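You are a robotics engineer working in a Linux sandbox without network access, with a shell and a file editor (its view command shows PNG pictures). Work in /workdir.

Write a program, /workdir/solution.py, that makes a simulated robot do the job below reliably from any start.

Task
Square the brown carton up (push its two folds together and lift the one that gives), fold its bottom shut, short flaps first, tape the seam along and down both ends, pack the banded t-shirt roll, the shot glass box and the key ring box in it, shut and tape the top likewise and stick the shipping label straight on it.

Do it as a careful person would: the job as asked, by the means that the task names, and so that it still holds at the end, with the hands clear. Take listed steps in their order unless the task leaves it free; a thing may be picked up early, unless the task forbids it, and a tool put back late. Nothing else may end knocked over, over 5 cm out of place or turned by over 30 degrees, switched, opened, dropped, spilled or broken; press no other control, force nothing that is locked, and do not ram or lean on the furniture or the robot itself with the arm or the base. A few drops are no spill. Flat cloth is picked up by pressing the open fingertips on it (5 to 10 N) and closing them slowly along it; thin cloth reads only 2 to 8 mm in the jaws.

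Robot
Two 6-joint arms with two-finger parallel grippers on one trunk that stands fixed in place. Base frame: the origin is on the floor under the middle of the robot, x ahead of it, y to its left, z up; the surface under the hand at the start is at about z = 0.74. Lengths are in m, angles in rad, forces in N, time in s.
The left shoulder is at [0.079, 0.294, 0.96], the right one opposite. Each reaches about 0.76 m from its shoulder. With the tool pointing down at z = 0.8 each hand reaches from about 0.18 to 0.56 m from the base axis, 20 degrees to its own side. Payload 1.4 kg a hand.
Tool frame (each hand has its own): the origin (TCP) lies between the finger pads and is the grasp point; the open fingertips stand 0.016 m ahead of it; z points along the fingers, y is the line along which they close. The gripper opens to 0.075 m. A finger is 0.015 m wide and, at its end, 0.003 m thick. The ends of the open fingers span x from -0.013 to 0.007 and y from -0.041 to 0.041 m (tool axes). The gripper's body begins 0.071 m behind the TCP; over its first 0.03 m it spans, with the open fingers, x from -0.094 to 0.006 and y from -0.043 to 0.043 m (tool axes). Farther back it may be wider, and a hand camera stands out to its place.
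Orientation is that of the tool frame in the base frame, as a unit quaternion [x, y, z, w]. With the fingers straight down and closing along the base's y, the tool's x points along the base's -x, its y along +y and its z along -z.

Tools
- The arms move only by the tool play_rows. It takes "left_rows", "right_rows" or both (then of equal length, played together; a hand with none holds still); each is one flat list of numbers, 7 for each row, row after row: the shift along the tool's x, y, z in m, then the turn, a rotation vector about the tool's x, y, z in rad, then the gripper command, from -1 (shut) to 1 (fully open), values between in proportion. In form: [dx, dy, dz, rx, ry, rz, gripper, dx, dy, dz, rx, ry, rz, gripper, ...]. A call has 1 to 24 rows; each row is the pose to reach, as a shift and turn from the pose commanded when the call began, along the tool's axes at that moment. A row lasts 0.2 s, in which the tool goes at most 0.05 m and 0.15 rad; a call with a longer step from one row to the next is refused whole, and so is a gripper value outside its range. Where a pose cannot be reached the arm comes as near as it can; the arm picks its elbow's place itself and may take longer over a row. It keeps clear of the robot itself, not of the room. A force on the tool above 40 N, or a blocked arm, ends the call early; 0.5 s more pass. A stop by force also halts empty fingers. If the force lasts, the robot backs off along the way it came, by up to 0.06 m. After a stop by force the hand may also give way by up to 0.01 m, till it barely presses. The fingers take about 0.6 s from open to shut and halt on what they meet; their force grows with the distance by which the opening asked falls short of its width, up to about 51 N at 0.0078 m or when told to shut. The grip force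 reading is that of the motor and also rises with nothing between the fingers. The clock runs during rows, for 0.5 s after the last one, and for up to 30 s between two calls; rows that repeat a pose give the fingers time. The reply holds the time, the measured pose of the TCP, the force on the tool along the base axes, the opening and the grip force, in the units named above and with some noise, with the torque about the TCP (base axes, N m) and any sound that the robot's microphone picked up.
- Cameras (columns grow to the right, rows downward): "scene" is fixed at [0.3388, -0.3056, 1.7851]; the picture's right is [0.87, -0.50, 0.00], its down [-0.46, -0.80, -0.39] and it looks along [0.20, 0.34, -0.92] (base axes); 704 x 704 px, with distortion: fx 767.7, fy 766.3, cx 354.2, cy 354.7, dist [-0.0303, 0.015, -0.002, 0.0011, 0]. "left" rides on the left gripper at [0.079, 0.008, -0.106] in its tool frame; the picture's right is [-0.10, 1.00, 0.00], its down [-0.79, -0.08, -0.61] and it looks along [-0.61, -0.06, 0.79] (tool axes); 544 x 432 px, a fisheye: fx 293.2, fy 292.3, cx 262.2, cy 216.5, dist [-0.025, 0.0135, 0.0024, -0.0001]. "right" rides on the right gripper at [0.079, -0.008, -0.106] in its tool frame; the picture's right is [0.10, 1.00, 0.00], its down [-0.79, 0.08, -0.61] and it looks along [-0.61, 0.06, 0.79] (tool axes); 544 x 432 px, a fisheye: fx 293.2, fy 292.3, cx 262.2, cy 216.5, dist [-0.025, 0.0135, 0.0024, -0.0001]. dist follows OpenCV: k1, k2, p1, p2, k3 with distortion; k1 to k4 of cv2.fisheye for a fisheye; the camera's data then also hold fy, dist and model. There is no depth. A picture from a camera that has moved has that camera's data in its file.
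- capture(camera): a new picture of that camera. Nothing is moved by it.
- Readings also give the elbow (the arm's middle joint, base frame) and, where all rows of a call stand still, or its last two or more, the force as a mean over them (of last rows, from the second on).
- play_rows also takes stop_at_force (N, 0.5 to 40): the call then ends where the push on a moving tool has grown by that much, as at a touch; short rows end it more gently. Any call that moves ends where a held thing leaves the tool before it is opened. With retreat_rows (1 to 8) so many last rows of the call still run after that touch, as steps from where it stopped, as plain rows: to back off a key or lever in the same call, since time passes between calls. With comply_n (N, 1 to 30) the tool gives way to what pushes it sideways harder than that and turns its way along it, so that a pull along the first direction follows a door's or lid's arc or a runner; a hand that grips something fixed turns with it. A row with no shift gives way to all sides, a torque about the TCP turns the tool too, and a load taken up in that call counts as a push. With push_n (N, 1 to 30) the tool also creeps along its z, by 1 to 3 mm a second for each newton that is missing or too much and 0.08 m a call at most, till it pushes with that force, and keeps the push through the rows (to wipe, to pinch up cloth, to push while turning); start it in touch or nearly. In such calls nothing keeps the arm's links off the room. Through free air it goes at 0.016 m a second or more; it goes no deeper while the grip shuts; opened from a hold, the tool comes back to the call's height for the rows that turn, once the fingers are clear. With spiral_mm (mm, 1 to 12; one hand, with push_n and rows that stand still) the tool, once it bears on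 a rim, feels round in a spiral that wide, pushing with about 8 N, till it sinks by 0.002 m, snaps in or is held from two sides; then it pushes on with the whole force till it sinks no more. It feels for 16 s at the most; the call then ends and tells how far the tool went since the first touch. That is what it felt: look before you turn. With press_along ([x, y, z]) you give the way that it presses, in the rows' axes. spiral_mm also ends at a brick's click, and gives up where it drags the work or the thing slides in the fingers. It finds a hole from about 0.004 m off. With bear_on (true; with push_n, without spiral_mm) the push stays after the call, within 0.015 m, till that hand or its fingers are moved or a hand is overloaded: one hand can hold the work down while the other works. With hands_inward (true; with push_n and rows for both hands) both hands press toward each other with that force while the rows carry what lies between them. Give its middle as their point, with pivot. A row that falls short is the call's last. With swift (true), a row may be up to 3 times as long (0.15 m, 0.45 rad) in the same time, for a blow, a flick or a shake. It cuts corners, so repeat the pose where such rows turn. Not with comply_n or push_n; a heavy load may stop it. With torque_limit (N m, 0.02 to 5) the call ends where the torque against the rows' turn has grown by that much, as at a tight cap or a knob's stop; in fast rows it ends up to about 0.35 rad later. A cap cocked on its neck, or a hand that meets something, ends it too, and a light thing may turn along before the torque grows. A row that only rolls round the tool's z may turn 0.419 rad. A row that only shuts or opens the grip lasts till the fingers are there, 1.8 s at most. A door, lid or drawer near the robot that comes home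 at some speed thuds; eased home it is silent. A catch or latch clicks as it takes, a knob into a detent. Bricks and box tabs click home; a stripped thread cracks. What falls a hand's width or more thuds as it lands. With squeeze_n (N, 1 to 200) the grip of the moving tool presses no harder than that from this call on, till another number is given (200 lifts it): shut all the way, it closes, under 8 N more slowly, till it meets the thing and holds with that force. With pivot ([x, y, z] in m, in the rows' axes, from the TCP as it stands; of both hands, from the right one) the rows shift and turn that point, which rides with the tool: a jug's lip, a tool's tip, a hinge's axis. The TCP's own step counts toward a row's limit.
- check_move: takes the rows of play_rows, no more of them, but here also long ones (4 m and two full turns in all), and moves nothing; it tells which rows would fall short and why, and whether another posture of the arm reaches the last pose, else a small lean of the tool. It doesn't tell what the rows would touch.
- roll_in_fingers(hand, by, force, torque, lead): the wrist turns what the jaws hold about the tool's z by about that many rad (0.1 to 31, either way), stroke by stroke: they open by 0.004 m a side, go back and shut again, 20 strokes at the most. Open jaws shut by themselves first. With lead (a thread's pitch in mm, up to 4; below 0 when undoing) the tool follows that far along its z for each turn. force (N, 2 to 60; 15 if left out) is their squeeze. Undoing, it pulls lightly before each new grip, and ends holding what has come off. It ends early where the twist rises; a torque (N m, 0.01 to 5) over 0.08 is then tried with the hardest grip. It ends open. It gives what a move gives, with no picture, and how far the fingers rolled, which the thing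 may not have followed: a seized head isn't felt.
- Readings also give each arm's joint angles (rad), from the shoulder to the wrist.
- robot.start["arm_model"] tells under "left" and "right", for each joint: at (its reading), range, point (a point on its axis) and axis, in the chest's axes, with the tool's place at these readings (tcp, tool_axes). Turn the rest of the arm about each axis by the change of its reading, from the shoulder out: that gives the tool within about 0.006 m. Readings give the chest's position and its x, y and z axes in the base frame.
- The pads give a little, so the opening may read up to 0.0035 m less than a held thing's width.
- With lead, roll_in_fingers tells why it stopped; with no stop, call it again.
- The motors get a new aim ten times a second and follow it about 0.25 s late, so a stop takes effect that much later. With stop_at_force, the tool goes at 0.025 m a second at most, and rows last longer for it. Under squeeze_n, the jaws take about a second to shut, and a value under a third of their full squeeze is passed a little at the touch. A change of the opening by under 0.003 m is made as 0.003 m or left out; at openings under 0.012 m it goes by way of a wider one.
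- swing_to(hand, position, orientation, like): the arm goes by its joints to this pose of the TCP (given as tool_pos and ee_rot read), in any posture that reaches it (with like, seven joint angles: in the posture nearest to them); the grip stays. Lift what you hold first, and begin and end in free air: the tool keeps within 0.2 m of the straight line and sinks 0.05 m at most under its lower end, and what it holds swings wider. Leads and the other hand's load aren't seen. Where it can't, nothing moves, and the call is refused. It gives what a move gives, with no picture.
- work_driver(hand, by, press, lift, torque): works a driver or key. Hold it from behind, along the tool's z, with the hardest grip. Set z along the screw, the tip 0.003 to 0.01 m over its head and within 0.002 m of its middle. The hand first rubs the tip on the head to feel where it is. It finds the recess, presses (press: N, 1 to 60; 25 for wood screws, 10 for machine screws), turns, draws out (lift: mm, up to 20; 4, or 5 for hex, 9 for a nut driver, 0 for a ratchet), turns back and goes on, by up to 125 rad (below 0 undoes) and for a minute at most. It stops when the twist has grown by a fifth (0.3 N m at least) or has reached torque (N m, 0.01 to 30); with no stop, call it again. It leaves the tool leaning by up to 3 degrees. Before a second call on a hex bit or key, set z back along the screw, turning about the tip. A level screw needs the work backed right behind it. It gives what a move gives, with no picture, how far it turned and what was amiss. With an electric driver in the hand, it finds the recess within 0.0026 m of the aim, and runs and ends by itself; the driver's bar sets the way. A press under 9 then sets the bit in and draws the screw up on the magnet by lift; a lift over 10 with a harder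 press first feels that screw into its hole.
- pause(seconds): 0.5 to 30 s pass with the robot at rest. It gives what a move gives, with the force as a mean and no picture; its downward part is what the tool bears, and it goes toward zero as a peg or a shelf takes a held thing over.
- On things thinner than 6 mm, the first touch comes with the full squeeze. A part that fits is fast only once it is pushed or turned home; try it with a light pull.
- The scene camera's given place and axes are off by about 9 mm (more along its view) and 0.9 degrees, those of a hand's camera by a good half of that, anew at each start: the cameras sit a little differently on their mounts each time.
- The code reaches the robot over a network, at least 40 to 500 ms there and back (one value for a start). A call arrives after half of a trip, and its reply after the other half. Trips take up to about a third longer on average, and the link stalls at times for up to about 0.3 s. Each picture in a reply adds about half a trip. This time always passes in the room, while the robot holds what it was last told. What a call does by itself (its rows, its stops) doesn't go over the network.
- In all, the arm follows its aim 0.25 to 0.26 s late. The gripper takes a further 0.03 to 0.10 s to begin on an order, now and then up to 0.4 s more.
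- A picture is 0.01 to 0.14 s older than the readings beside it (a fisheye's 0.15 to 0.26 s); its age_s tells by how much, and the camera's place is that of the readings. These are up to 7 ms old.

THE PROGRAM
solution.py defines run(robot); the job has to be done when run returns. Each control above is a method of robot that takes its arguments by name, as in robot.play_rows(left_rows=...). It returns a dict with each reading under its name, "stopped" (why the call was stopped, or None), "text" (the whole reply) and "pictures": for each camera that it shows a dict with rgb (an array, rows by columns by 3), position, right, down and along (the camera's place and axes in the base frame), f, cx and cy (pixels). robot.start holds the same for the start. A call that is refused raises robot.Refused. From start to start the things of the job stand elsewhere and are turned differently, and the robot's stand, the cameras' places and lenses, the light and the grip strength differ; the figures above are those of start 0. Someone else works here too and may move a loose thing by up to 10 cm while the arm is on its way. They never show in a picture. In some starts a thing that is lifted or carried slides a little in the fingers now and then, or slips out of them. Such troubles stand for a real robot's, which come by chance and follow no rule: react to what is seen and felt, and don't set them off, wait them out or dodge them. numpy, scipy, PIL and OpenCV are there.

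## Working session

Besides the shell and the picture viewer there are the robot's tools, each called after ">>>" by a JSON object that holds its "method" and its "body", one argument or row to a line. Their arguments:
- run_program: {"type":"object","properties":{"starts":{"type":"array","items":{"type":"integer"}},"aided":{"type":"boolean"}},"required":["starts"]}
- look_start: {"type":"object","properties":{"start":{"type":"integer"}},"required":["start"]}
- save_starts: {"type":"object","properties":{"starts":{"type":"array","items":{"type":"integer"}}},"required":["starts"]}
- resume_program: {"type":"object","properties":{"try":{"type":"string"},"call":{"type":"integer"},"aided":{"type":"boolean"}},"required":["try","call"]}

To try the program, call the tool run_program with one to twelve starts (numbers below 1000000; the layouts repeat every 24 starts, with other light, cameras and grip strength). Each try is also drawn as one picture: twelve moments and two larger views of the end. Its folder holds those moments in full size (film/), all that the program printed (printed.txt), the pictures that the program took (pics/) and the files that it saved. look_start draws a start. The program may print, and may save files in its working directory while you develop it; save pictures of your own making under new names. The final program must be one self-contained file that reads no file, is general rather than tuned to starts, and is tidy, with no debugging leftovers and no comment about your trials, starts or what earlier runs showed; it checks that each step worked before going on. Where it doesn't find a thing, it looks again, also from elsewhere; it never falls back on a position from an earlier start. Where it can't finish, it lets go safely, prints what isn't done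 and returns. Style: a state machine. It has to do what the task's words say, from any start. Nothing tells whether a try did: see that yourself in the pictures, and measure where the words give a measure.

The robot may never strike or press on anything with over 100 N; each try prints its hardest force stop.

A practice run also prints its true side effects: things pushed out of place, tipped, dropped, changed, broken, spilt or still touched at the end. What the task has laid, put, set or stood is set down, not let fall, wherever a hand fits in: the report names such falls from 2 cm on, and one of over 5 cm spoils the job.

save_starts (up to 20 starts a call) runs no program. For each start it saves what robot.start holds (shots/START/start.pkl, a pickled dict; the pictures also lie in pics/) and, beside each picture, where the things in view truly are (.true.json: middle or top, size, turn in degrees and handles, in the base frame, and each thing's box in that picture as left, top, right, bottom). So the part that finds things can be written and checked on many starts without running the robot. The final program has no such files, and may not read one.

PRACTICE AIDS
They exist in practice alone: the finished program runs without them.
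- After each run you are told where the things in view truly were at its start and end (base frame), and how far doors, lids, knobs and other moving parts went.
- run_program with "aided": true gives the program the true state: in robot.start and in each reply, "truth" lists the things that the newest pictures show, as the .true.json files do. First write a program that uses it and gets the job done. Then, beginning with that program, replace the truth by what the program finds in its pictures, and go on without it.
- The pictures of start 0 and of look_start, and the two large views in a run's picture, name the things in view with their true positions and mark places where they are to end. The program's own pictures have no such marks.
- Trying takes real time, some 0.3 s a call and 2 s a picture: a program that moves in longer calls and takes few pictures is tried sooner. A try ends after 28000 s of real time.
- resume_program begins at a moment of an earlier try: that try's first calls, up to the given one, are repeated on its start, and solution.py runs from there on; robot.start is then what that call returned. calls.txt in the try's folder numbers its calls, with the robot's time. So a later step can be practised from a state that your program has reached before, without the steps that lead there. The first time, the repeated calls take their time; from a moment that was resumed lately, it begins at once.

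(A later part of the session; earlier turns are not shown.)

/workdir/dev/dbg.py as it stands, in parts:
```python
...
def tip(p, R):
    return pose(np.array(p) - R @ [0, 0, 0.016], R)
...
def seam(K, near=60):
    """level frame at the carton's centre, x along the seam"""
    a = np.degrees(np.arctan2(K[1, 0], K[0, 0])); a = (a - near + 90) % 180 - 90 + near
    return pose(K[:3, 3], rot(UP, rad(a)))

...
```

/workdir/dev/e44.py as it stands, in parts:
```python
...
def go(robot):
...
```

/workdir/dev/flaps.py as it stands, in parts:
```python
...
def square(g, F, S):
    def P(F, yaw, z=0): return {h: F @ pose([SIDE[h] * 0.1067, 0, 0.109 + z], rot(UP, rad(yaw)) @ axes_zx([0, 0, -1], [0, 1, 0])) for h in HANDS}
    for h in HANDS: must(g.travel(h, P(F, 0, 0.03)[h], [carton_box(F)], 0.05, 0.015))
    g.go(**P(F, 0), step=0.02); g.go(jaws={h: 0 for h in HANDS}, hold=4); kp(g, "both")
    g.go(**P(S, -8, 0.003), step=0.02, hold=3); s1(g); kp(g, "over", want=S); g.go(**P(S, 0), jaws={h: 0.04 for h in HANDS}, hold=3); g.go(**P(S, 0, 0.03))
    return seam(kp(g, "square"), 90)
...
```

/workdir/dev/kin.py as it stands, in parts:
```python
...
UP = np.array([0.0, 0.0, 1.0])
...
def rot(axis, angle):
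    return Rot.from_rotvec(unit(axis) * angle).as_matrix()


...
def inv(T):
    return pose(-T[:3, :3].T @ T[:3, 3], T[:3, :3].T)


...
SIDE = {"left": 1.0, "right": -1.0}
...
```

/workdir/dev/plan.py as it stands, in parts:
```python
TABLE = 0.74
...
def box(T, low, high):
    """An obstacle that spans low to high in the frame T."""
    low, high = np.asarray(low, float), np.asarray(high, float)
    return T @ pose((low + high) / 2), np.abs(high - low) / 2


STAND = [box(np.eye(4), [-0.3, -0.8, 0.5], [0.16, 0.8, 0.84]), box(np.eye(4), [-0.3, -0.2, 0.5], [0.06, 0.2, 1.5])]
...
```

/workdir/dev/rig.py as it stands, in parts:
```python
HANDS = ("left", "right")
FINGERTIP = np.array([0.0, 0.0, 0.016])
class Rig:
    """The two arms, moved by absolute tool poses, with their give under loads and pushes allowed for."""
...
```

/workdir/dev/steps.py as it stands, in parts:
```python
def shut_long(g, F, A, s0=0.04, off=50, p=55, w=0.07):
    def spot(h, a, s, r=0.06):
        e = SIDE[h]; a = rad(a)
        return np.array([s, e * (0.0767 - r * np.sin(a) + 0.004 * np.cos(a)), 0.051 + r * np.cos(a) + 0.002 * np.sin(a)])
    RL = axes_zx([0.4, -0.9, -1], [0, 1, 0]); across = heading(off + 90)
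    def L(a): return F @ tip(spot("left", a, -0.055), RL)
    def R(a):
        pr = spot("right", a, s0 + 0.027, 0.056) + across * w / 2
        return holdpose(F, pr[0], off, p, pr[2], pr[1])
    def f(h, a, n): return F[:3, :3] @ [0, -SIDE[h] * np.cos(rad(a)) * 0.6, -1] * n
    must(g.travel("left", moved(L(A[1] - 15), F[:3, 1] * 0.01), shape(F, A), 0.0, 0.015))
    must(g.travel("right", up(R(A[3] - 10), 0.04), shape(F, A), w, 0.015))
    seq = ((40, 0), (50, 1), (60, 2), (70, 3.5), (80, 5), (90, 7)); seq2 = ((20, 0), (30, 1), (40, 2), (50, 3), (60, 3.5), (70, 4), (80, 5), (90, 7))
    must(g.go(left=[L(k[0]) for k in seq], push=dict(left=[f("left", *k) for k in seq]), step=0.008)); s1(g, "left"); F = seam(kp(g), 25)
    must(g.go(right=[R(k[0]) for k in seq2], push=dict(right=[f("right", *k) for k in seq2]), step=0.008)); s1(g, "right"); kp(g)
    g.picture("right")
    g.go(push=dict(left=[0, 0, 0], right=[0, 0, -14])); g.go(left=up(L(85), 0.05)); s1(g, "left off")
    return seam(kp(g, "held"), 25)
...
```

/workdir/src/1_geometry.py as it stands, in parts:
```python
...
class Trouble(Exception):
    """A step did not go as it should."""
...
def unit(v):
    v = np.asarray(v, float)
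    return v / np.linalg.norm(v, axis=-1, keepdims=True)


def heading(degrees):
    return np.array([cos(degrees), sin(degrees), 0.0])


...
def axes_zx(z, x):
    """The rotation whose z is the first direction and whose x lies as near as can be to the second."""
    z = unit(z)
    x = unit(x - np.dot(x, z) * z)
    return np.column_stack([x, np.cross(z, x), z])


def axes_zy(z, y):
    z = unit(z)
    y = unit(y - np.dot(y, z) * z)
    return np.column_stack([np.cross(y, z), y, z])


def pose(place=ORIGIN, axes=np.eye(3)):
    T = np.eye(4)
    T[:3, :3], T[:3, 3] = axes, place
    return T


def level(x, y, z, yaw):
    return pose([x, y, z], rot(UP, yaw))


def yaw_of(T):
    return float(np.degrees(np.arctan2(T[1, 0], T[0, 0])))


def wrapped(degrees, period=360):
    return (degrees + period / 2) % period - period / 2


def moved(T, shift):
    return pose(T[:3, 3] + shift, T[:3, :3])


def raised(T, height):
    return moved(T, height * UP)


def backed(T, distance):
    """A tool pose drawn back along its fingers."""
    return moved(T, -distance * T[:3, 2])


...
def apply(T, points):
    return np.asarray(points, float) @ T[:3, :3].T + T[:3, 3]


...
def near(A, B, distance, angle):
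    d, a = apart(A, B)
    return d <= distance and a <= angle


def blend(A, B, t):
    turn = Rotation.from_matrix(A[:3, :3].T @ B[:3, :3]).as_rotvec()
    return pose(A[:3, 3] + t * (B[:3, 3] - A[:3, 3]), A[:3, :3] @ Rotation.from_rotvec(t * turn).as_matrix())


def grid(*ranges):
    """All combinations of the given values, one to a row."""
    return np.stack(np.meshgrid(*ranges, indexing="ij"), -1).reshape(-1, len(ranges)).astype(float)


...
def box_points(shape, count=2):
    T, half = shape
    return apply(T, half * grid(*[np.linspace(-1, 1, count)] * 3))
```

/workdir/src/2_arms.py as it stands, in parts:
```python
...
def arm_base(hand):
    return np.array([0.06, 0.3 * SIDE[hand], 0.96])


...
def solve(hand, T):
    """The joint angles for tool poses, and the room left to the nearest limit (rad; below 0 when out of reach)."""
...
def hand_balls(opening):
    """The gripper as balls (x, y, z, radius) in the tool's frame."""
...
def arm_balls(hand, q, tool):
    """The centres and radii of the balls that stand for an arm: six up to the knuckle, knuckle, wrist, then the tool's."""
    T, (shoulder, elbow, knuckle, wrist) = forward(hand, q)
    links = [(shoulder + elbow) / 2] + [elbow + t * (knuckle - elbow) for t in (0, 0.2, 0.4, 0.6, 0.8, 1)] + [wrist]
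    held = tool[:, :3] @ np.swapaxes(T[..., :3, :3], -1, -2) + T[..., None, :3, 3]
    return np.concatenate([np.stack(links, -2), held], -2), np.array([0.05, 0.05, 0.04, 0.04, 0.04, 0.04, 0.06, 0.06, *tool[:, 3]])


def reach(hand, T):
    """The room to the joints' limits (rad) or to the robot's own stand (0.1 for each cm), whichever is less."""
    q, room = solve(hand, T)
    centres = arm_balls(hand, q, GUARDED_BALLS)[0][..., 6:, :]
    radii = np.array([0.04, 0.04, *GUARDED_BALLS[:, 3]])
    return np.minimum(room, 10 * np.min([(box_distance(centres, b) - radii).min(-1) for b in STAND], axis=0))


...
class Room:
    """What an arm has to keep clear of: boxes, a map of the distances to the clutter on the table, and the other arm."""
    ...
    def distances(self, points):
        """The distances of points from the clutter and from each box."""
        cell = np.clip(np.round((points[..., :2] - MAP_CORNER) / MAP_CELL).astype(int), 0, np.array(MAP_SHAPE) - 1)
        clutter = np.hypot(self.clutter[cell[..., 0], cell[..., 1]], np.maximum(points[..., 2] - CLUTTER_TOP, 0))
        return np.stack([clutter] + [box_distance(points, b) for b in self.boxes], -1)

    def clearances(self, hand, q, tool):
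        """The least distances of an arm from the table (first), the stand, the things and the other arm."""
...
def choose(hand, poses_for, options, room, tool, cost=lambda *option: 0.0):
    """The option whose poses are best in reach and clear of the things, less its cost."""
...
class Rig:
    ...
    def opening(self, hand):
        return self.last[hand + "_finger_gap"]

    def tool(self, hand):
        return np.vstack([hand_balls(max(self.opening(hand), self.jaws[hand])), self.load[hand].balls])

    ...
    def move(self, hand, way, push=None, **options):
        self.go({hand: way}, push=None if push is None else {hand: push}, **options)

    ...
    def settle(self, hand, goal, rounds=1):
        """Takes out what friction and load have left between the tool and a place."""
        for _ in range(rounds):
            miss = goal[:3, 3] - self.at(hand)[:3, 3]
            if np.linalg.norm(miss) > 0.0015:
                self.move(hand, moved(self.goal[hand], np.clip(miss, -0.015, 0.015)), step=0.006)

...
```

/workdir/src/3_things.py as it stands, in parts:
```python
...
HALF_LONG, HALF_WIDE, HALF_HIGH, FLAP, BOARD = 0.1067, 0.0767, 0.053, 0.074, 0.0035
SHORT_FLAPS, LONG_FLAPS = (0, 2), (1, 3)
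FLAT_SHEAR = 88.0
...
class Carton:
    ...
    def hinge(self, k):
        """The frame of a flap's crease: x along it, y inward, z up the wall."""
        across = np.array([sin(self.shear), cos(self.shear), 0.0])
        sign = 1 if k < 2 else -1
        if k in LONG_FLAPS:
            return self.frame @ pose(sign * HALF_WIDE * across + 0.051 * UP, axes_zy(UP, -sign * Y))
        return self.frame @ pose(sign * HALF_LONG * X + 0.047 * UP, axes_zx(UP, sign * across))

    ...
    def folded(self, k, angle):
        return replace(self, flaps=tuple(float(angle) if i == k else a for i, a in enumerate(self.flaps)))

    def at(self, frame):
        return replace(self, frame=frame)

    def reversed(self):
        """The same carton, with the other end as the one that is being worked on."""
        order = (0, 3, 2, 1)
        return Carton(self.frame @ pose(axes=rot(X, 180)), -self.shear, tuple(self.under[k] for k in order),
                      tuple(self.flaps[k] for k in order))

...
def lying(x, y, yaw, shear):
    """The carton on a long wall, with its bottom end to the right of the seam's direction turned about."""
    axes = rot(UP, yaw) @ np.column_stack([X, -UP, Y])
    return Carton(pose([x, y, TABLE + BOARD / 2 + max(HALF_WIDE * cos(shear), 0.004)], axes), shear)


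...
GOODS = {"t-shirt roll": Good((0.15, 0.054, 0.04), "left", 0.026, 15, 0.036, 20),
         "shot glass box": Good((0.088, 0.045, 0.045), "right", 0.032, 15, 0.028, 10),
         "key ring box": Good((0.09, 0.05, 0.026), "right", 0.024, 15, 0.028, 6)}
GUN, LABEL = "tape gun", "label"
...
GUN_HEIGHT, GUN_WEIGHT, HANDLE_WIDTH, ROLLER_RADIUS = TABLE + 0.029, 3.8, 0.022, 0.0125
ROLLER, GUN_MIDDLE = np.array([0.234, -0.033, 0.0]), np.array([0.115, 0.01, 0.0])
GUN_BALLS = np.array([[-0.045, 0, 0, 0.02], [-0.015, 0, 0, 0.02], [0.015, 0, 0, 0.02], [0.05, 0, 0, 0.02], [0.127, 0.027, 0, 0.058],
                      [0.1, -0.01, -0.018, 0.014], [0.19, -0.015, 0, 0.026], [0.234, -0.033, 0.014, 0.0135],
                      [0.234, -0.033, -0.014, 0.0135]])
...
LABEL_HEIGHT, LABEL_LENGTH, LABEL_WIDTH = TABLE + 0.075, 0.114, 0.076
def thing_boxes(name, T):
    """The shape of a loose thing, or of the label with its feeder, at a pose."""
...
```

```bash
cd /workdir/src && python3 - <<'E'
s=open('3_things.py').read()
s=s.replace('''"""The carton on a long wall, with its bottom end to the right of the seam's direction turned about."""''','''"""The carton on a long wall, with the end that is being worked on to the left of the seam's direction."""''')
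open('3_things.py','w').write(s)
E
cat > 6_job.py <<'E'
# ---------------------------------------------------------------------------------------------------- poses for steps

DOWN = axes_zx(-UP, -X)
FLAT_SPOT, LATCH_SPOT, TAPE_SPOT = (0.41, 0.04, 90), (0.38, 0.02, 65), (0.41, 0.0, 22)
WORK_AREA = [box(pose(), [0.1, -0.19, 0.7], [0.62, 0.22, 0.9]), box(pose(), [0.33, -0.32, 0.7], [0.52, -0.1, 0.9])]
SPADE_JAWS, HOLD_JAWS = 0.05, 0.07
TAPE_GRIP = pose([0.045, 0, -0.004], axes_zx(-UP, X))

# The carton's way while it is turned over: the place and yaw of the axis, the turn about it and the left hand's slope.
ROLL_WAY = np.array([(0.40, -0.03, 0.94, 20, 0, 10), (0.38, -0.03, 0.99, 16, 45, 3), (0.37, -0.01, 1.02, 12, 90, 3),
                     (0.39, 0.02, 0.98, 4, 135, -14), (0.37, 0.04, 0.91, 5, 180, -20), (0.36, 0.04, 0.835, 5, 180, -33)])


def aside_pose(hand, azimuth, out=0.24):
    """A hand drawn in near its shoulder, swung outward by the azimuth."""
    axes = rot(UP, SIDE[hand] * azimuth)
    return pose(arm_base(hand) + axes @ [out, 0, 0.04], axes @ axes_zx([0.3, 0, -1], -X))


def top_grip(height, lean=0, flip=0, tilt=0):
    """The grip on a good from above, across its width, in the good's frame."""
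    return pose([0, 0, height], rot(UP, flip) @ rot(X, tilt) @ rot(Y, lean) @ DOWN)


def carry_grip(lean):
    """The grip on the gun's handle that reaches it wherever it lies, in the gun's frame."""
    return pose([0.03, 0, -0.004], axes_zx([sin(lean), 0, -cos(lean)], -X))


def crease_frame(carton):
    """The frame on the table under the crease that the right wall turns about: x to the far end, y to the left fold."""
    crease = apply(carton.frame, [-HALF_LONG + HALF_WIDE * sin(carton.shear), 0, 0])
    return level(crease[0], crease[1], TABLE, yaw_of(carton.frame) - 90)


def pin_pose(C, x, z):
    """The shut left fingers at the near edge of the lowest flap."""
    return C @ tip([x, 0.125, z], axes_zx([0.42, 0, -1], Y))


def spade_pose(C, angle, radius):
    """The right hand's lower finger under the right wall, when that has risen by the angle."""
    place = [-0.003, -radius * cos(angle) - 0.002 * sin(angle), 0.001 + radius * sin(angle)]
    axes = axes_zx([0, 1.4, -1], -X)
    return C @ tip(place, axes, FINGERTIP - np.sign(axes[2, 1]) * SPADE_JAWS / 2 * Y)


def pinch_pose(flap, along, lean, flip, depth=0.062, askew=0):
    """The pinch on a flap's free edge."""
    return flap @ pose([along, 0, depth], rot(X, askew) @ axes_zy([sin(lean), 0, -cos(lean)], flip * Y))


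def on_flap(carton, k, angle, along, radius=0.058, off=0.004):
    """The place just outside a flap that is folded in by the angle."""
    return apply(carton.flap(k, angle), [along, -off, radius])


def flap_push(carton, k, angle, force):
    """A push that folds a flap, kept steep so that it does not shove the carton away."""
    return force * (0.6 * cos(angle) * carton.hinge(k)[:3, 1] - UP)


def hold_pose(S, place, across, pitch):
    """The open right fingers astride the seam, in the frame S of the carton's top."""
    axes = axes_zx([cos(across) * cos(pitch), sin(across) * cos(pitch), -sin(pitch)], -heading(across))
    return S @ tip(place, axes, FINGERTIP + 0.007 * X)


def gun_pose(S, s, z, slope, y=0.0):
    """The gun with its roller at (s, y, z) in the frame S of the carton's top and its handle raised by the slope toward +x."""
    x_axis, y_axis = -X * cos(slope) - UP * sin(slope), -X * sin(slope) + UP * cos(slope)
    return S @ tip([s, y, z], np.column_stack([x_axis, y_axis, np.cross(x_axis, y_axis)]), ROLLER)


def nip_pose(L, place, pitch, flip, jaws=0.0):
    """The tip of the lower finger at a place in a label's frame, with the jaws one above the other."""
    return L @ tip(place, axes_zy([cos(pitch), 0, -sin(pitch)], flip * UP), FINGERTIP - flip * jaws / 2 * Y)


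def carried(name, grip):
    """The load of a thing that is held by the given grip."""
    if name == GUN:
        back = inv(grip)
        balls = np.column_stack([apply(back, GUN_BALLS[:, :3]), GUN_BALLS[:, 3]])
        return Load(balls, GUN_WEIGHT, apply(back, GUN_MIDDLE), apply(back, ROLLER))
    length, width, height = GOODS[name].size
    centres = apply(inv(grip), grid([(width - length) / 2, 0, (length - width) / 2], [0], [height / 2]))
    return Load(np.column_stack([centres, [0.03] * 3]), 1.0, centres[1])


# --------------------------------------------------------------------------------------------------------------- job

class Job:
    """The state machine. Each state looks at how things stand, does one step, checks it and names the next state."""

    TRIES = 4
    STEPS = ("square the carton up", "fold and tape the bottom", "pack the goods", "fold and tape the top",
             "put the tape gun back", "stick the label on")

    def __init__(self, robot):
        self.rig = Rig(robot)
        self.eyes = Eyes(self.rig)
        self.state, self.steps_done, self.setbacks = "calibrate", 0, Counter()
        self.carton, self.places, self.clutter = None, {}, np.zeros(MAP_SHAPE)
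        self.gun_home = self.gun_stand = None
        self.to_park, self.to_pack = list(GOODS), list(GOODS)
        self.holding = {}

    def run(self):
        while self.state:
            try:
                self.step()
            except Trouble as trouble:
                key = (self.state, self.steps_done, len(self.to_park), len(self.to_pack))
                self.setbacks[key] += 1
                print(f"{self.state}: {trouble}")
                self.let_go()
                if self.setbacks[key] >= self.TRIES:
                    print("Not done: " + "; ".join(self.STEPS[self.steps_done:]))
                    return

    def step(self):
        self.state = getattr(self, self.state)()

    # ---- looking

    def room(self, skip=(), flap=None):
        boxes = [b for name, T in self.places.items() if name not in skip for b in thing_boxes(name, T)]
        return Room(boxes + (self.carton.boxes(flap) if self.carton and "carton" not in skip else []), self.clutter)

    def travel(self, hand, goal, width=None, margin=0.02):
        self.rig.travel(hand, goal, self.room(), width, margin)

    def rest(self, hand, azimuth=0):
        if not near(self.rig.goal[hand], aside_pose(hand, azimuth), 0.01, 5):
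            self.travel(hand, aside_pose(hand, azimuth), margin=0.015)

    def clear_view(self, points, hands, allowed=0.03):
        """Swings those of the hands aside that hide the points from the scene camera."""
        for hand in hands:
            now = self.eyes.hidden(points, self.rig.arm(hand)).mean()
            if now > allowed:
                def hiding(azimuth):
                    arm = arm_balls(hand, solve(hand, aside_pose(hand, azimuth))[0], self.rig.tool(hand))
                    return max(self.eyes.hidden(points, arm).mean(), allowed) + 0.0002 * abs(azimuth)
                self.rest(hand, min((0, 20, 40, 60, -15), key=hiding))

    def peer(self, hand, target):
        """A picture of a place from a hand's camera."""
        way = np.degrees(np.arctan2(*(target - arm_base(hand))[1::-1]))

        def eye(turn, pitch, distance):
            along = heading(way + turn) * cos(pitch) - UP * sin(pitch)
            axes = axes_zx(along, -heading(way + turn) - UP) @ rot(Y, 18)
            return [tip(target - distance * along, axes, np.array([0.079, 0, -0.106]))]

        options = itertools.product((0, -25, 25), (40, 55, 70, 85, 100), (0.25, 0.3, 0.35))
        best = choose(hand, eye, options, replace(self.room(), other_arm=self.rig.arm(OTHER[hand])), hand_balls(WIDE_OPEN),
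                      lambda turn, pitch, distance: 0.002 * (abs(turn) + abs(pitch - 80)))
        self.travel(hand, eye(*best)[0], WIDE_OPEN)
        return self.eyes.wrist(hand)

    def search(self, what, finder, points, hands=HANDS):
        """Looks from above, then with the arms swung right out, then with the hands' cameras, till the finder has an answer."""
        def views():
            self.clear_view(points, hands)
            yield self.eyes.scene()
            for hand in hands:
                self.rest(hand, 60)
            yield self.eyes.scene()
            middle = points.mean(0)
            for hand in sorted(hands, key=lambda h: -SIDE[h] * middle[1]):
                for shift in ((0, 0), (0.12, 0), (-0.08, 0), (0, 0.13), (0, -0.13)):
                    try:
                        yield self.peer(hand, middle + [*shift, 0])
                    except Trouble:
                        continue
                self.rest(hand, 20)

        for view in views():
            found = finder(view)
            if found is not None:
                return found
        raise Trouble(f"the {what} is not to be seen")

    def find(self, name, hands=HANDS):
        """Finds a loose thing afresh, near where it was last seen."""
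        was = self.places[name]
        points = np.vstack([box_points(b, 3) for b in thing_boxes(name, was)])
        self.places[name] = self.search(name, lambda view: find_thing(view, name, was), points, hands)
        return self.places[name]

    def find_carton(self, hands=HANDS):
        guess = self.carton
        points = np.vstack([box_points(b, 3) for b in guess.boxes()])
        self.carton = self.search("carton", lambda view: find_carton(view, guess), points, hands)
        return self.carton

    # ---- handling

    def pick_up(self, name, hand, grip_for, width, squeeze=200, hands=HANDS):
        """Takes a thing from the table by the grip that `grip_for` gives for its pose, and returns that grip."""
        rig = self.rig
        for _ in range(3):
            place = self.places[name]
            grip = grip_for(place)
            self.travel(hand, backed(place @ grip, 0.065), WIDE_OPEN)
            seen = find_thing(self.eyes.wrist(hand), name, place)
            if seen is not None and near(seen, place, 0.025, 15):
                break
            if near(self.find(name, hands), place, 0.008, 5):
                self.travel(hand, backed(place @ grip, 0.065), WIDE_OPEN)
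                break
        else:
            raise Trouble(f"the {name} does not stay in its place")
        rig.move(hand, place @ grip, step=0.02)
        if abs(rig.grip(hand, 0, squeeze) - width) > 0.006:
            raise Trouble(f"the {name} is not in the jaws")
        del self.places[name]
        self.holding[hand], rig.load[hand] = (name, grip, place), carried(name, grip)
        rig.move(hand, raised(place @ grip, 0.07), step=0.02)
        if rig.opening(hand) < width - 0.008:
            raise Trouble(f"the {name} has slipped out")
        return grip

    def set_down(self, hand, place):
        rig = self.rig
        name, grip, _ = self.holding[hand]
        self.travel(hand, raised(place @ grip, 0.06))
        rig.move(hand, raised(place @ grip, 0.003), step=0.015)
        rig.load[hand] = Load()
        rig.move(hand, raised(place @ grip, -0.002), hold=1)
        rig.grip(hand, min(WIDE_OPEN, rig.opening(hand) + 0.03))
        del self.holding[hand]
        self.places[name] = place
        rig.move(hand, backed(place @ grip, 0.065))

    def let_go(self):
        """After a setback: sets down what the hands hold and draws them clear."""
        rig = self.rig
        for hand in HANDS:
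            try:
                if hand in self.holding and rig.opening(hand) > 0.01:
                    rig.move(hand, raised(rig.at(hand), 0.03), ORIGIN, step=0.015)
                    self.set_down(hand, self.holding[hand][2])
                    continue
                if hand in self.holding:
                    name, _, place = self.holding.pop(hand)
                    self.places[name] = place
                rig.load[hand] = Load()
                rig.move(hand, rig.at(hand), ORIGIN)
                rig.grip(hand, max(rig.opening(hand), 0.02))
                ways = [raised(backed(rig.at(hand), back), up) for back, up in ((0.045, 0.015), (0.02, 0.035), (0, 0.04), (0.04, 0))]
                ways = [T for T in ways if reach(hand, T) > 0.03]
                if ways:
                    rig.move(hand, ways[0], step=0.015)
            except Trouble as trouble:
                print(f"letting go: {trouble}")

    def free_spot(self, name, spots, liked, usable, reserved):
        """The spot (x, y, yaw) for a thing that is clear, in view, near the liked one and usable."""
        shapes = thing_boxes(name, pose())
        if name in GOODS:
            shapes.append(box(pose(), [-0.02, -0.05, 0], [0.03, 0.05, 0.03]))
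        outline = np.vstack([box_points(b, 4) for b in shapes])
        poses = np.array([level(x, y, liked[2, 3], yaw) for x, y, yaw in spots])
        points = outline @ np.swapaxes(poses[:, :3, :3], 1, 2) + poses[:, None, :3, 3]
        room = Room(self.room((name, "carton", *self.to_park[1:] * (name == GUN))).boxes + reserved, self.clutter)
        clear = room.distances(points).min((1, 2))
        cost = 12 * np.maximum(0.025 - clear, 0) + 0.3 * self.eyes.outside(points).mean(1)
        cost += np.linalg.norm(spots[:, :2] - liked[:2, 3], axis=1) + 0.001 * np.abs(spots[:, 2] - yaw_of(liked))
        for k in np.argsort(cost)[:400]:
            if clear[k] > 0.003 and usable(poses[k]):
                return poses[k]
        raise Trouble(f"there is no room for the {name}")

    # ---- states

    def calibrate(self):
        """Finds out how the scene camera really sits, from where it sees the fingertips."""
        for hand in HANDS:
            self.rest(hand, 55)
        bare = self.eyes.scene()
        sightings = []
        for poses in self.eyes.showing_poses(bare):
            for hand, T in poses.items():
                self.travel(hand, T, 0.0, 0.015)
            sightings += self.eyes.sight_fingers(bare, poses)
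        self.eyes.calibrate(sightings)
        return "survey"

    def survey(self):
        table = grid(np.linspace(0.22, 0.72, 11), np.linspace(-0.42, 0.52, 19), [TABLE + 0.02])
        self.clear_view(table, HANDS, 0.0)
        view = self.eyes.scene()
        regions = {"left": table[table[:, 1] > 0.05], "right": table[table[:, 1] < 0.0]}
        carton = find_flat(view) or self.search("carton", find_flat, table[np.abs(table[:, 1] - 0.05) < 0.2])
        places = {}
        for name in (*GOODS, GUN, LABEL):
            places[name] = find_thing(view, name)
            if places[name] is None:
                side = "left" if name == GUN or (name in GOODS and GOODS[name].hand == "left") else "right"
                places[name] = self.search(name, lambda other: find_thing(other, name), regions[side])
        self.carton, self.places = carton, places
        self.clutter = clutter_map(view, self.room().boxes)
        self.gun_home = places[GUN]

        def usable(T):
            return min(reach("left", [T @ TAPE_GRIP, raised(T @ TAPE_GRIP, 0.07), T @ carry_grip(35), backed(T @ carry_grip(35), 0.065)])) > 0.12

        spots = grid(np.arange(0.34, 0.56, 0.02), np.arange(0.23, 0.37, 0.02), np.arange(50, 101, 10))
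        self.gun_stand = self.free_spot(GUN, spots, level(0.42, 0.25, GUN_HEIGHT, 70), usable, [box(pose(), [0, -0.2, 0.7], [0.6, 0.165, 0.9])])
        return "park"

    def park(self):
        """Moves the goods out of the area that the carton needs."""
        if not self.to_park:
            return "place_flat"
        name = self.to_park[0]
        good, rig = GOODS[name], self.rig
        hand, s = good.hand, SIDE[good.hand]
        self.find(name)

        def grip_for(place):
            options = itertools.product(range(-60, 61, 10), (0, 180), (0, -10, 10))
            best = choose(hand, lambda *o: [place @ top_grip(good.grip_height, *o), backed(place @ top_grip(good.grip_height, *o), 0.065)],
                          options, self.room((name,)), hand_balls(WIDE_OPEN), lambda lean, flip, tilt: 0.004 * abs(lean) + 0.012 * abs(tilt))
            return top_grip(good.grip_height, *best)

        grip = self.pick_up(name, hand, grip_for, good.size[1], good.squeeze)

        def usable(T):
            packing = [reach(hand, raised(T @ top_grip(good.grip_height, 10, flip), 0.06)) for flip in (0, 180)]
            return min(reach(hand, [T @ grip, raised(T @ grip, 0.06), backed(T @ grip, 0.065)])) > 0.1 and max(packing) > 0.15

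        spots = grid(np.arange(0.24, 0.62, 0.02), s * np.arange(0.22, 0.6, 0.02), np.arange(-180, 180, 15))
        liked = level(0.26, s * 0.34, TABLE, 0 if grip[0, 0] < 0 else 180)
        spots[:, 2] = yaw_of(liked) + wrapped(spots[:, 2] - yaw_of(liked))
        self.set_down(hand, self.free_spot(name, spots, liked, usable, WORK_AREA + thing_boxes(GUN, self.gun_stand)))
        self.to_park.pop(0)
        return "park"

    def flat_spot(self):
        """The flat carton's place for opening it, shifted a little if the hands would come too near to something."""
        room = self.room(("carton",))

        def cost(dx, dy):
            flat = lying(FLAT_SPOT[0] + dx, FLAT_SPOT[1] + dy, FLAT_SPOT[2], FLAT_SHEAR)
            C = crease_frame(flat)
            clear = min(room.clearances("right", solve("right", spade_pose(C, 0, 0.175))[0], hand_balls(SPADE_JAWS))[1 + len(STAND):].min(),
                        room.distances(box_points(flat.boxes()[0], 8)).min())
            return np.hypot(2 * dx, dy) + 4 * max(0.02 - clear, 0)

        dx, dy = min(itertools.product((-0.01, 0, 0.01), np.arange(-0.04, 0.041, 0.01)), key=lambda shift: cost(*shift))
        return lying(FLAT_SPOT[0] + dx, FLAT_SPOT[1] + dy, FLAT_SPOT[2], FLAT_SHEAR)

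    def place_flat(self):
        """Slides the flat carton under two fingertips till its bottom end faces the robot."""
        rig, goal = self.rig, self.flat_spot()
        for _ in range(8):
            carton = self.find_carton()
            if carton.shear < 70 or near(carton.frame, goal.frame, 0.016, 6):
                return "square_up"
            yaw = yaw_of(carton.frame)
            turn = wrapped(FLAT_SPOT[2] - yaw)
            stroke = turn / np.ceil(max(abs(turn), 1) / 50)
            start, end = level(*carton.frame[:2, 3], TABLE, yaw), level(*goal.frame[:2, 3], TABLE, yaw + stroke)
            room, outline = self.room(("carton",)), grid(np.linspace(-0.18, 0.18, 9), np.linspace(-0.125, 0.125, 7), [0.005])

            def way_by(dx, dy, late):
                middle = level(*(start[:2, 3] + end[:2, 3]) / 2 + [dx, dy], TABLE, yaw + late * stroke)
                last = end if stroke == turn else moved(end, [dx, dy, 0])
                return [blend(A, B, t) for A, B in ((start, middle), (middle, last)) for t in (0.34, 0.67, 1)]

            def cost(option):
                points = np.array([apply(T, outline) for T in way_by(*option)])
                clear = np.minimum(room.distances(points).min((1, 2)), points[..., 0].min(1) - 0.165)
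                return np.hypot(*option[:2]) + 0.02 * abs(option[2] - 0.5) + 5 * np.maximum(0.012 - clear, 0).sum()

            way = way_by(*min(itertools.product((0, -0.02, 0.02, 0.04), np.arange(-0.06, 0.061, 0.02), (0.5, 0.1, 0.9)), key=cost))
            fingers = {}
            for hand in HANDS:
                spot = rot(UP, 90 - yaw - stroke / 2) @ [SIDE[hand] * 0.105, 0, 0]

                def finger(lean, spot=spot, hand=hand):
                    axes = axes_zx([np.tan(np.radians(lean)), -0.25 * SIDE[hand], -1], -X)
                    return [tip(apply(T, spot), axes) for T in (start, *way)]

                fingers[hand] = finger(*choose(hand, finger, [(lean,) for lean in range(-10, 41, 5)], room, hand_balls(0), lambda lean: 0.004 * abs(lean)))
            for hand in HANDS:
                self.travel(hand, raised(fingers[hand][0], 0.045), 0.0)
            rig.go({h: raised(fingers[h][0], 0.006) for h in HANDS}, step=0.012, hold=1, push={h: -5 * UP for h in HANDS})
            height = {h: rig.at(h)[2, 3] - fingers[h][0][2, 3] for h in HANDS}
            pulls = {h: [2 * unit(B[:3, 3] - A[:3, 3] + 1e-6) - 5 * UP for A, B in zip(fingers[h], fingers[h][1:])] for h in HANDS}
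            rig.go({h: [raised(T, height[h]) for T in fingers[h][1:]] for h in HANDS}, step=0.012, hold=1, push=pulls)
            rig.go({h: [rig.at(h), raised(rig.at(h), 0.045)] for h in HANDS}, step=0.02, push={h: ORIGIN for h in HANDS})
            self.carton = lying(*way[-1][:2, 3], yaw_of(way[-1]), FLAT_SHEAR)
        raise Trouble("the flat carton does not follow the fingers")

    def square_up(self):
        """Pins the lowest flap, then pushes the right fold toward the left one while lifting it, well past square."""
        rig = self.rig
        if self.setbacks[("square_up", 0, 0, len(GOODS))]:
            self.find_carton()
        C = crease_frame(self.carton)
        self.travel("left", pin_pose(C, -0.143, 0.03), 0.0)
        self.travel("right", raised(spade_pose(C, 0, 0.175), 0.03), SPADE_JAWS, 0.015)
        feel = {"left": pin_pose(C, -0.143, 0), "right": spade_pose(C, 0, 0.175)}
        rig.go({h: raised(T, -0.003) for h, T in feel.items()}, step=0.01, hold=2, push={h: -6 * UP for h in HANDS})
        floor = {h: rig.at(h)[2, 3] - feel[h][2, 3] for h in HANDS}
        hover = pin_pose(C, -0.143, floor["left"] + 0.0065)
        rig.go({"left": [raised(hover, 0.003), hover], "right": raised(feel["right"], floor["right"])}, push={"left": ORIGIN, "right": -2 * UP})
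        rig.settle("left", hover, 2)
        rig.move("left", moved(rig.goal["left"], 0.027 * C[:3, 0]), step=0.005, hold=1)
        rig.move("left", pin_pose(C, -0.116, floor["left"] + 0.003), 1.5 * C[:3, 0] - 15 * UP, hold=2)
        ledge = rig.at("left")[2, 3] - feel["left"][2, 3] - floor["left"]
        note("ledge", ledge, floor)

        def spade(angle, radius):
            return raised(spade_pose(C, angle, radius), floor["right"] * max(cos(angle), 0))

        rig.move("right", spade(0, 0.136), step=0.005)
        rig.move("right", [spade(a, max(0.136 - 0.0004 * a, 0.128)) for a in (*range(2, 22, 2), *range(24, 144, 4))], ORIGIN, hold=4)
        rig.move("right", [spade(a, 0.133) for a in range(135, 44, -10)])
        rig.move("left", [rig.at("left"), raised(backed(rig.at("left"), 0.03), 0.005)], ORIGIN, step=0.015)
        middle = apply(C, [0, HALF_LONG, 0])
        self.carton = lying(middle[0], middle[1], yaw_of(C) + 90, 4.0)
        if abs(self.find_carton().shear) > 15:
            self.setbacks["opening"] += 1
            if self.setbacks["opening"] > self.TRIES:
                raise Trouble("the carton does not stay square")
            return "place_flat"
        return "stand_up"

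    def stand_up(self):
        """Takes the tube by its upper bottom flap and stands it up, bottom upward."""
        rig, carton = self.rig, self.carton
        goal = carton.at(level(LATCH_SPOT[0] - 0.01, LATCH_SPOT[1], TABLE + 0.125, LATCH_SPOT[2]))

        def way(along, lean, flip, askew):
            poses = []
            for t, lift in ((0, 0), (0, 0.06), (0.25, 0.075), (0.5, 0.075), (0.75, 0.06), (1, 0.03), (1, 0)):
                flap = carton.at(raised(blend(carton.frame, goal.frame, t), lift)).flap(3, 0)
                poses.append(pinch_pose(flap, along, lean, flip, 0.054, askew + t * (5 - askew)))
            return [backed(poses[0], 0.055), *poses, backed(poses[-1], 0.05)]

        options = itertools.product(np.arange(-0.025, 0.051, 0.0125), range(20, 51, 5), (1, -1), (10, 14, 18, 22))
        best = choose("right", lambda *o: way(*o), options, self.room(("carton",)), hand_balls(0.02),
                      lambda along, lean, flip, askew: 2 * abs(along) + 0.002 * lean + 0.012 * askew)
        note("stand", best)
        before, grip, *lifted, down, after = way(*best)
        self.rest("left")
        self.travel("right", before, 0.06, 0.015)
        rig.move("right", grip, step=0.015)
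        if rig.grip("right", 0) < 0.0012:
            raise Trouble("the flap is not in the jaws")
        rig.move("right", lifted, step=0.025, turn=5)
        rig.move("right", down, step=0.01, hold=1)
        rig.grip("right", 0.04)
        rig.move("right", after)
        self.carton = goal
        self.find_carton()
        self.steps_done = 1
        return "fetch_gun"

    def move_gun(self, goal):
        def grip_for(place):
            def poses(lean):
                return [T for P in (place @ carry_grip(lean), goal @ carry_grip(lean)) for T in (P, backed(P, 0.065), raised(P, 0.07))]
            return carry_grip(*choose("left", poses, [(lean,) for lean in range(0, 61, 5)], self.room((GUN,)), hand_balls(0.03)))

        self.find(GUN)
        self.pick_up(GUN, "left", grip_for, HANDLE_WIDTH)
        self.set_down("left", goal)

    def fetch_gun(self):
        """Lays the tape gun where the left hand can take it the way that taping needs."""
        self.move_gun(self.gun_stand)
        return "fold_short"

    def fold(self, hand, k, angle=None, spot=None):
        """Pinches a flap, slides the carton by it to a spot, and breaks its crease by bending it to the angle."""
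        rig, here = self.rig, self.carton
        there = here if spot is None else here.at(level(spot[0], spot[1], here.frame[2, 3], spot[2]))
        now = here.flaps[k]
        last = now if angle is None else angle

        def poses(*option):
            return [pinch_pose(flap, *option) for flap in (here.flap(k), there.flap(k), there.flap(k, last))]

        span = 0.08 if k in LONG_FLAPS else 0.03
        options = [o for o in itertools.product(np.linspace(-span, span, 5), range(-50, 51, 10), (1, -1))
                   if reach(hand, [poses(*o)[0], backed(poses(*o)[0], 0.045)]).min() > 0.08]
        if not options:
            raise Trouble(f"the {hand} hand cannot reach the flap")
        room = Room(self.room(("carton",)).boxes + there.boxes(k), self.clutter)
        grip = choose(hand, lambda *o: poses(*o)[1:], options, room, hand_balls(0.004), lambda along, lean, flip: 0.001 * abs(lean) + 0.5 * abs(along))
        note("fold", hand, k, grip)
        self.rest(OTHER[hand])
        self.travel(hand, backed(poses(*grip)[0], 0.045), 0.05, 0.015)
        rig.move(hand, poses(*grip)[0], step=0.02)
        if rig.grip(hand, 0) < 0.0012:
            raise Trouble("the flap is not in the jaws")
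        if spot is not None:
            way = [raised(pinch_pose(here.at(blend(here.frame, there.frame, t)).flap(k), *grip), 0.004) for t in (0.25, 0.5, 0.75, 1)]
            rig.move(hand, way, step=0.02, turn=4.5)
            rig.settle(hand, way[-1])
            self.carton = there
        if angle is not None:
            rig.move(hand, [pinch_pose(there.flap(k, a), *grip) for a in np.linspace(now, angle, 9)[1:]], hold=2)
            last = max(now, angle / 2)
            rig.move(hand, [pinch_pose(there.flap(k, a), *grip) for a in np.linspace(angle, last, 4)[1:]])
        rig.grip(hand, 0.04)
        rig.move(hand, backed(pinch_pose(there.flap(k, last), *grip), 0.05))
        self.carton = there.folded(k, last)
        return self.find_carton()

    def at_spot(self, spot):
        return near(self.carton.frame, level(spot[0], spot[1], self.carton.frame[2, 3], spot[2]), 0.02, 7)

    def fold_short(self):
        """Breaks the creases of the short flaps and sweeps both in past square, so that they stay half shut."""
        rig = self.rig
        self.find_carton()
        if self.carton.flaps[0] < 15:
            self.fold("left", 0, 50, None if self.at_spot(LATCH_SPOT) else LATCH_SPOT)
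        if self.carton.flaps[2] < 15:
            self.fold("left", 2, 50, None if self.at_spot(LATCH_SPOT) else LATCH_SPOT)
        if not self.at_spot(LATCH_SPOT):
            self.fold("right", 3, None, LATCH_SPOT)
        carton = self.carton
        if min(carton.flaps[k] for k in SHORT_FLAPS) < 12:
            raise Trouble("a short flap's crease has not given")

        def fingers(hand, angles):
            s, k = SIDE[hand], 0 if hand == "left" else 2
            axes = [rot(X, -10 if s > 0 else -5) @ axes_zx([-s * sin(22 - 0.07 * a), 0, -cos(22 - 0.07 * a)], Y) for a in angles]
            return [tip(on_flap(carton, k, a, 0.025 * s), carton.frame[:3, :3] @ R) for a, R in zip(angles, axes)]

        for hand in HANDS:
            self.travel(hand, fingers(hand, [5])[0], 0.0, 0.012)
        rig.go({h: fingers(h, range(10, 106, 5)) for h in HANDS}, hold=2)
        rig.go({h: fingers(h, range(95, 34, -10)) for h in HANDS})
        self.carton = carton.folded(0, 53).folded(2, 53)
        if min(self.find_carton().flaps[k] for k in SHORT_FLAPS) < 40:
            raise Trouble("a short flap has sprung back")
        return "latch"

    def latch(self):
        """Holds both short flaps down with the left fingers while the first long flap is folded over their edges."""
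        rig, carton = self.rig, self.carton
        F = carton.frame

        def skid(height):
            return F @ tip([-0.058, -0.028, 0.047 + height], axes_zx([-cos(47), 0, -sin(47)], UP), FINGERTIP - 0.013 * X)

        def pinch(angle):
            return pinch_pose(carton.flap(1, angle), 0.085, -68, -1)

        def finger(angle):
            return tip(on_flap(carton, 1, angle, -0.04), F[:3, :3] @ axes_zx([-0.5, -0.6, -1], Y))

        self.rest("right")
        self.travel("left", skid(0.06), 0.0, 0.012)
        rig.load["left"] = Load(point=np.array([-0.05, 0, -0.025]))
        rig.move("left", [skid(0.04), skid(0.02), skid(-0.008)], [ORIGIN, -3 * UP, -5 * UP], step=0.008)
        self.carton = carton.folded(0, 90).folded(2, 90)
        check("skid")
        now = carton.flaps[1]
        self.travel("right", raised(backed(pinch(now), 0.01), 0.035), 0.05, 0.012)
        rig.move("right", pinch(now), step=0.02)
        if rig.grip("right", 0) < 0.0012:
            raise Trouble("the flap is not in the jaws")
        rig.move("right", [pinch(a) for a in np.linspace(now, 50, 9)[1:]], hold=2)
        self.carton = self.carton.folded(1, 50)
        check("bent")
        rig.move("left", backed(skid(0.09), 0.04), ORIGIN, step=0.02)
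        rig.load["left"] = Load()
        self.travel("left", finger(25), 0.0, 0.012)
        rig.move("left", finger(50), flap_push(carton, 1, 50, 2), step=0.01)
        rig.grip("right", 0.03)
        rig.move("right", backed(pinch(50), 0.04), step=0.02)
        steps = ((60, 3), (70, 4), (80, 5.5), (90, 7))
        rig.move("left", [finger(a) for a, _ in steps], [flap_push(carton, 1, *s) for s in steps], step=0.008, hold=2)
        rig.move("left", [finger(a) for a in (80, 60, 40, 25)], ORIGIN)
        self.carton = self.carton.folded(1, 40).folded(0, 86).folded(2, 86)
        if min(self.find_carton().flaps[k] for k in SHORT_FLAPS) < 75:
            raise Trouble("a short flap has not stayed under the long one")
        return "shut_long"

    def shut_long(self):
        """Folds both long flaps down and holds them with the right fingers astride the seam."""
        rig = self.rig
        self.find(GUN)
        self.find_carton()
        if self.carton.flaps[3] < 12:
            self.fold("right", 3, 50, TAPE_SPOT)
        if not self.at_spot(TAPE_SPOT):
            self.fold("right", 3, None, TAPE_SPOT)
        carton = self.carton
        F = carton.frame

        def left(angle):
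            return tip(on_flap(carton, 1, angle, 0.055, 0.06), F[:3, :3] @ axes_zx([0.4, -0.9, -1], Y))

        def right(angle):
            place = apply(inv(F), on_flap(carton, 3, angle, 0.067, 0.056)) + heading(145) * HOLD_JAWS / 2
            return hold_pose(F, place, 55, 47)

        self.rest("right")
        self.travel("left", moved(left(carton.flaps[1] - 15), 0.01 * F[:3, 1]), 0.0, 0.015)
        self.travel("right", raised(right(carton.flaps[3] - 10), 0.04), HOLD_JAWS, 0.015)
        steps = ((40, 0), (50, 1), (60, 2), (70, 3.5), (80, 5), (90, 7))
        rig.move("left", [left(a) for a, _ in steps], [flap_push(carton, 1, *s) for s in steps], step=0.008)
        steps = ((20, 0), (30, 1), (40, 2), (50, 3), (60, 3.5), (70, 4), (80, 5), (90, 7))
        rig.move("right", [right(a) for a, _ in steps], [flap_push(carton, 3, *s) for s in steps], step=0.008)
        rig.go({}, push={"left": ORIGIN, "right": -14 * UP})
        rig.move("left", raised(left(85), 0.05))
        self.carton = replace(carton, flaps=(90.0,) * 4)
        if min(self.find_carton(("left",)).flaps[k] for k in LONG_FLAPS) < 75:
            raise Trouble("a long flap is not down")
        return "tape"

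    def tape(self):
        """Lays one strip up the near end, along the seam and down the far end."""
        rig = self.rig
        S = raised(self.carton.frame, HALF_HIGH)
        grip = self.pick_up(GUN, "left", lambda place: TAPE_GRIP, HANDLE_WIDTH, hands=("left",))
        grip = self.sight_gun(S, grip)
        along = S[:3, 0]

        def gun(s, z, slope, y=0.0):
            return gun_pose(S, s, z, slope, y) @ grip

        def roller():
            return apply(inv(S) @ rig.at("left") @ inv(grip), ROLLER)

        self.travel("left", gun(-0.03, 0.045, 85, 0.11))
        rig.move("left", gun(-0.075, 0.035, 94, 0.052), step=0.02)
        rig.move("left", gun(-0.075, 0.006, 94, 0.052), -4 * UP, step=0.006, hold=2)
        top = roller()[2] - ROLLER_RADIUS
        note("top", top)
        rig.move("left", [gun(-0.08, top + 0.035, 94, 0.05), gun(-0.15, top + 0.035, 94, 0.01), gun(-0.15, top - 0.042, 94)], ORIGIN, step=0.02)
        rig.sounds.clear()
        rig.move("left", gun(-0.11, top - 0.042, 94), 4 * along, step=0.006, hold=2)
        check("wall", S)
        rig.move("left", gun(roller()[0], top - 0.015, 94), 5 * along + 1.5 * UP, step=0.006)
        wall = roller()[0]
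        angles = (0, 22, 45, 68, 90)
        way = [gun(wall + ROLLER_RADIUS * (1 - cos(a)), top + ROLLER_RADIUS * sin(a), 94) for a in angles]
        pushes = [4 * (cos(a) * along - sin(a) * UP) + 1.5 * (sin(a) * along + cos(a) * UP) for a in angles]
        rig.move("left", way + [gun(wall + 0.03, top + ROLLER_RADIUS, 96)], pushes + [-5.5 * UP], step=0.005)
        z = roller()[2]
        rig.move("left", gun(wall + 0.055, z, 98), step=0.008)
        check("top", S)
        if rig.sounds.count("rip") < 2:
            raise Trouble("the tape has not taken hold")
        rig.move("right", [rig.goal["right"], raised(rig.goal["right"], 0.03)], ORIGIN, step=0.02)
        self.travel("right", hold_pose(S, [-0.07, -0.10, 0.03], 55, 45), margin=0.012)
        rig.move("left", [gun(0.0, z, 90), gun(0.06, z + 0.006, 50)], step=0.01, turn=3.5)
        check("mid", S)
        hold = hold_pose(S, [-0.055, -0.005, 0], 45, 55)
        self.travel("right", raised(hold, 0.025), margin=0.012)
        rig.move("right", hold, -14 * UP, step=0.01)
        rig.move("left", gun(wall + 0.195, z + 0.008, 42), step=0.01, turn=3.5)
        z = roller()[2]
        for s in wall + np.arange(0.2, 0.28, 0.005):
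            rig.move("left", gun(s, z, 42))
            if roller()[2] < z - 0.005:
                break
        note("far edge", s - wall)
        rig.move("left", gun(roller()[0], z - 0.025, 42), -5 * along, step=0.005)
        wall = roller()[0]
        rig.move("left", gun(wall, z - 0.012, 42), step=0.005)
        rig.move("left", [gun(wall, z - 0.03, 42), gun(wall, z - 0.054, 42)], -5 * along - 1.5 * UP, step=0.006)
        check("down", S)
        z = roller()[2]
        rig.move("left", [gun(wall + 0.01, z, 45), gun(wall + 0.05, z + 0.01, 55), gun(wall + 0.05, 0.06, 60)], ORIGIN, step=0.012)
        note("sounds", rig.sounds)
        rig.move("right", [rig.goal["right"], raised(rig.goal["right"], 0.04)], ORIGIN, step=0.02)
        self.set_down("left", self.gun_stand)
        if min(self.find_carton().flaps) < 80:
            raise Trouble("the tape does not hold the flaps")
        self.steps_done += 1
        return "turn_over" if self.to_pack else "return_gun"

    def sight_gun(self, S, grip):
        """The grip as the scene camera shows it: the gun hangs a few degrees askew in the jaws."""
        self.travel("left", gun_pose(S, -0.03, 0.045, 85, 0.11) @ grip)
        return gun_grip(self.eyes.scene(), self.rig.at("left"), grip)

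    def turn_over(self):
        """Clamps the carton between both hands above its middle and rolls it over onto its taped bottom."""
        rig, F = self.rig, self.carton.frame

        def fingers(hand, stop, out=0.0):
            x, y, z, yaw, turn, slope = stop
            axes = (rot(Y, turn - 7) @ axes_zy([0, -cos(slope), -sin(slope)], X) if hand == "left" else axes_zx([0.23, 0.82, -0.52], -X))
            return level(x, y, z, yaw) @ tip([0, SIDE[hand] * (HALF_WIDE + BOARD / 2 + out), 0], axes, FINGERTIP - 0.003 * X)

        def press(hand, stop):
            return -12 * SIDE[hand] * heading(stop[3] + 90) + 0.6 * UP

        first = np.array([*F[:2, 3], F[2, 3] - 0.042, yaw_of(F), 0, 30])
        stops = np.vstack([first, ROLL_WAY])
        stops = [a + t * (b - a) for a, b in zip(stops, stops[1:]) for t in (0.25, 0.5, 0.75, 1)]
        for hand in HANDS:
            self.travel(hand, fingers(hand, first, 0.03), 0.06 if hand == "left" else 0.0)
        rig.go({h: fingers(h, first) for h in HANDS}, step=0.01)
        rig.go({}, hold=2, push={h: press(h, first) for h in HANDS})
        rig.go({h: [fingers(h, stop) for stop in stops] for h in HANDS}, step=0.015, turn=5.7,
               push={h: [press(h, stop) for stop in stops] for h in HANDS})
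        check("rolled")
        rig.go({}, push={h: ORIGIN for h in HANDS})
        rig.go({h: fingers(h, stops[-1], 0.03) for h in HANDS}, step=0.015)
        self.carton = self.carton.reversed().at(level(0.355, 0.04, TABLE + HALF_HIGH, 5))
        self.find_carton()
        return "pack"

    def pack(self):
        """Lays the roll along the left wall and stacks the two boxes along the right one."""
        if not self.to_pack:
            self.steps_done = 3
            return "fold_short"
        name, rig = self.to_pack[0], self.rig
        good = GOODS[name]
        hand, s = good.hand, SIDE[good.hand]
        self.find(name)
        inside = level(*self.find_carton().frame[:2, 3], TABLE + 2 * BOARD, yaw_of(self.carton.frame))

        def grip_for(place):
            grips = [top_grip(good.grip_height, 10, flip) @ pose([0.008, 0, 0]) for flip in (0, 180)]
            return max(grips, key=lambda grip: reach(hand, [place @ grip, raised(place @ grip, 0.07)]).min())

        self.rest(OTHER[hand])
        self.pick_up(name, hand, grip_for, good.size[1], good.squeeze)
        under = sum(other.size[2] for n, other in GOODS.items() if n not in self.to_pack and other.hand == hand)
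        low = under + good.grip_height + 0.003
        stops = ((0, 0, 0.225, -10, 15), (-0.02, 0.5, 0.13, 5, good.lean), (-0.025, 0.7, 0.09, 10, good.lean),
                 (-0.005, 0.85, 0.06, 10, good.lean), (-0.01, 1, 0, 10, good.lean))
        way = [inside @ pose([x, -s * share * good.side, max(z, low)], rot(X, -s * lean) @ rot(Y, pitch) @ DOWN)
               for x, share, z, pitch, lean in stops]
        self.travel(hand, way[0], margin=0.015)
        rig.move(hand, way[1:4], step=0.015)
        rig.move(hand, way[4], step=0.01, hold=1)
        check("in " + name)
        rig.load[hand] = Load()
        rig.grip(hand, rig.opening(hand) + 0.012)
        del self.holding[hand]
        self.to_pack.pop(0)
        rig.move(hand, way[3::-1], step=0.02)
        return "pack"

    def return_gun(self):
        self.move_gun(self.gun_home)
        self.steps_done = 5
        return "label"

    def label(self):
        """Peels the label off by its free end, lays it on the carton far end first, and wipes it down."""
        rig = self.rig
        L = self.find(LABEL)
        goal = raised(self.find_carton().frame, HALF_HIGH) @ pose([0, 0.022, 0])
        end, free = [-LABEL_LENGTH / 2 + 0.017, 0, 0], LABEL_LENGTH - 0.017

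        def lay(slope, flip, jaws=0.0):
            chord = free - 0.002 * slope / 40
            return nip_pose(goal, [LABEL_LENGTH / 2 - chord * cos(slope), 0, chord * sin(slope)], 24, flip, jaws)

        def poses(pitch, flip):
            return [backed(nip_pose(L, end, pitch, flip), 0.04), nip_pose(L, end, pitch, flip), lay(40, flip), moved(lay(4, flip), -0.04 * goal[:3, 0])]

        pitch, flip = choose("right", poses, itertools.product(range(20, 51, 5), (1, -1)), self.room((LABEL, "carton")), hand_balls(0.04),
                             lambda pitch, flip: 0.008 * abs(pitch - 25))
        note("label", pitch, flip)
        nip = nip_pose(L, end, pitch, flip)
        self.travel("right", backed(nip, 0.04), 0.04, 0.015)
        rig.move("right", nip, step=0.01, hold=1)
        rig.grip("right", 0)
        rig.move("right", [moved(nip, L[:3, :3] @ shift) for shift in ([-0.003, 0, 0.025], [-0.01, 0, 0.06], [-0.03, 0, 0.12])], step=0.012)
        rig.load["right"] = Load(np.array([[0, -flip * 0.005, 0.05, 0.035], [0, -flip * 0.02, 0.09, 0.035]]))
        self.travel("right", raised(lay(40, flip), 0.025), margin=0.015)
        rig.load["right"] = Load()
        self.clear_view(apply(goal, grid((-0.05, 0.05), (-0.04, 0.04), (0.03,))), ("left",))
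        goal = inv(label_error(self.eyes.scene(), goal, rig.at("right"))) @ goal
        rig.move("right", raised(lay(40, flip), 0.015), step=0.015)
        rig.move("right", [raised(lay(40, flip), -0.003)] + [lay(slope, flip) for slope in (30, 20, 12, 4)], step=0.007)
        S = raised(self.carton.frame, HALF_HIGH) @ pose([0, 0.022, 0])

        def wiper(s, y, z=0.0):
            return S @ tip([s, y, z], axes_zx([-0.1, -0.7, -1], Y))

        self.travel("left", wiper(0.02, 0, 0.03), 0.04, 0.015)
        rig.move("left", wiper(0.02, 0), -6 * UP, step=0.01, hold=2)
        rig.jaws["right"] = 0.012
        rig.move("right", lay(4, flip, 0.012), hold=3)
        out = moved(lay(4, flip, 0.012), -0.04 * goal[:3, 0])
        rig.move("right", [out, raised(out, 0.03)], step=0.008)
        self.rest("right", 20)
        for y in (0, -0.024, 0.024):
            rig.move("left", [raised(rig.goal["left"], 0.012), wiper(0, y, 0.012)], ORIGIN, step=0.02)
            rig.move("left", [wiper(0, y), wiper(0.03, y), wiper(-0.033, y)], -6 * UP, step=0.01)
        rig.move("left", raised(rig.goal["left"], 0.04), ORIGIN, step=0.02)
        self.rest("left", 20)
        check("label")
        self.steps_done = 6
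        return None


def run(robot):
    Job(robot).run()
E
```

```text
(no output)
```

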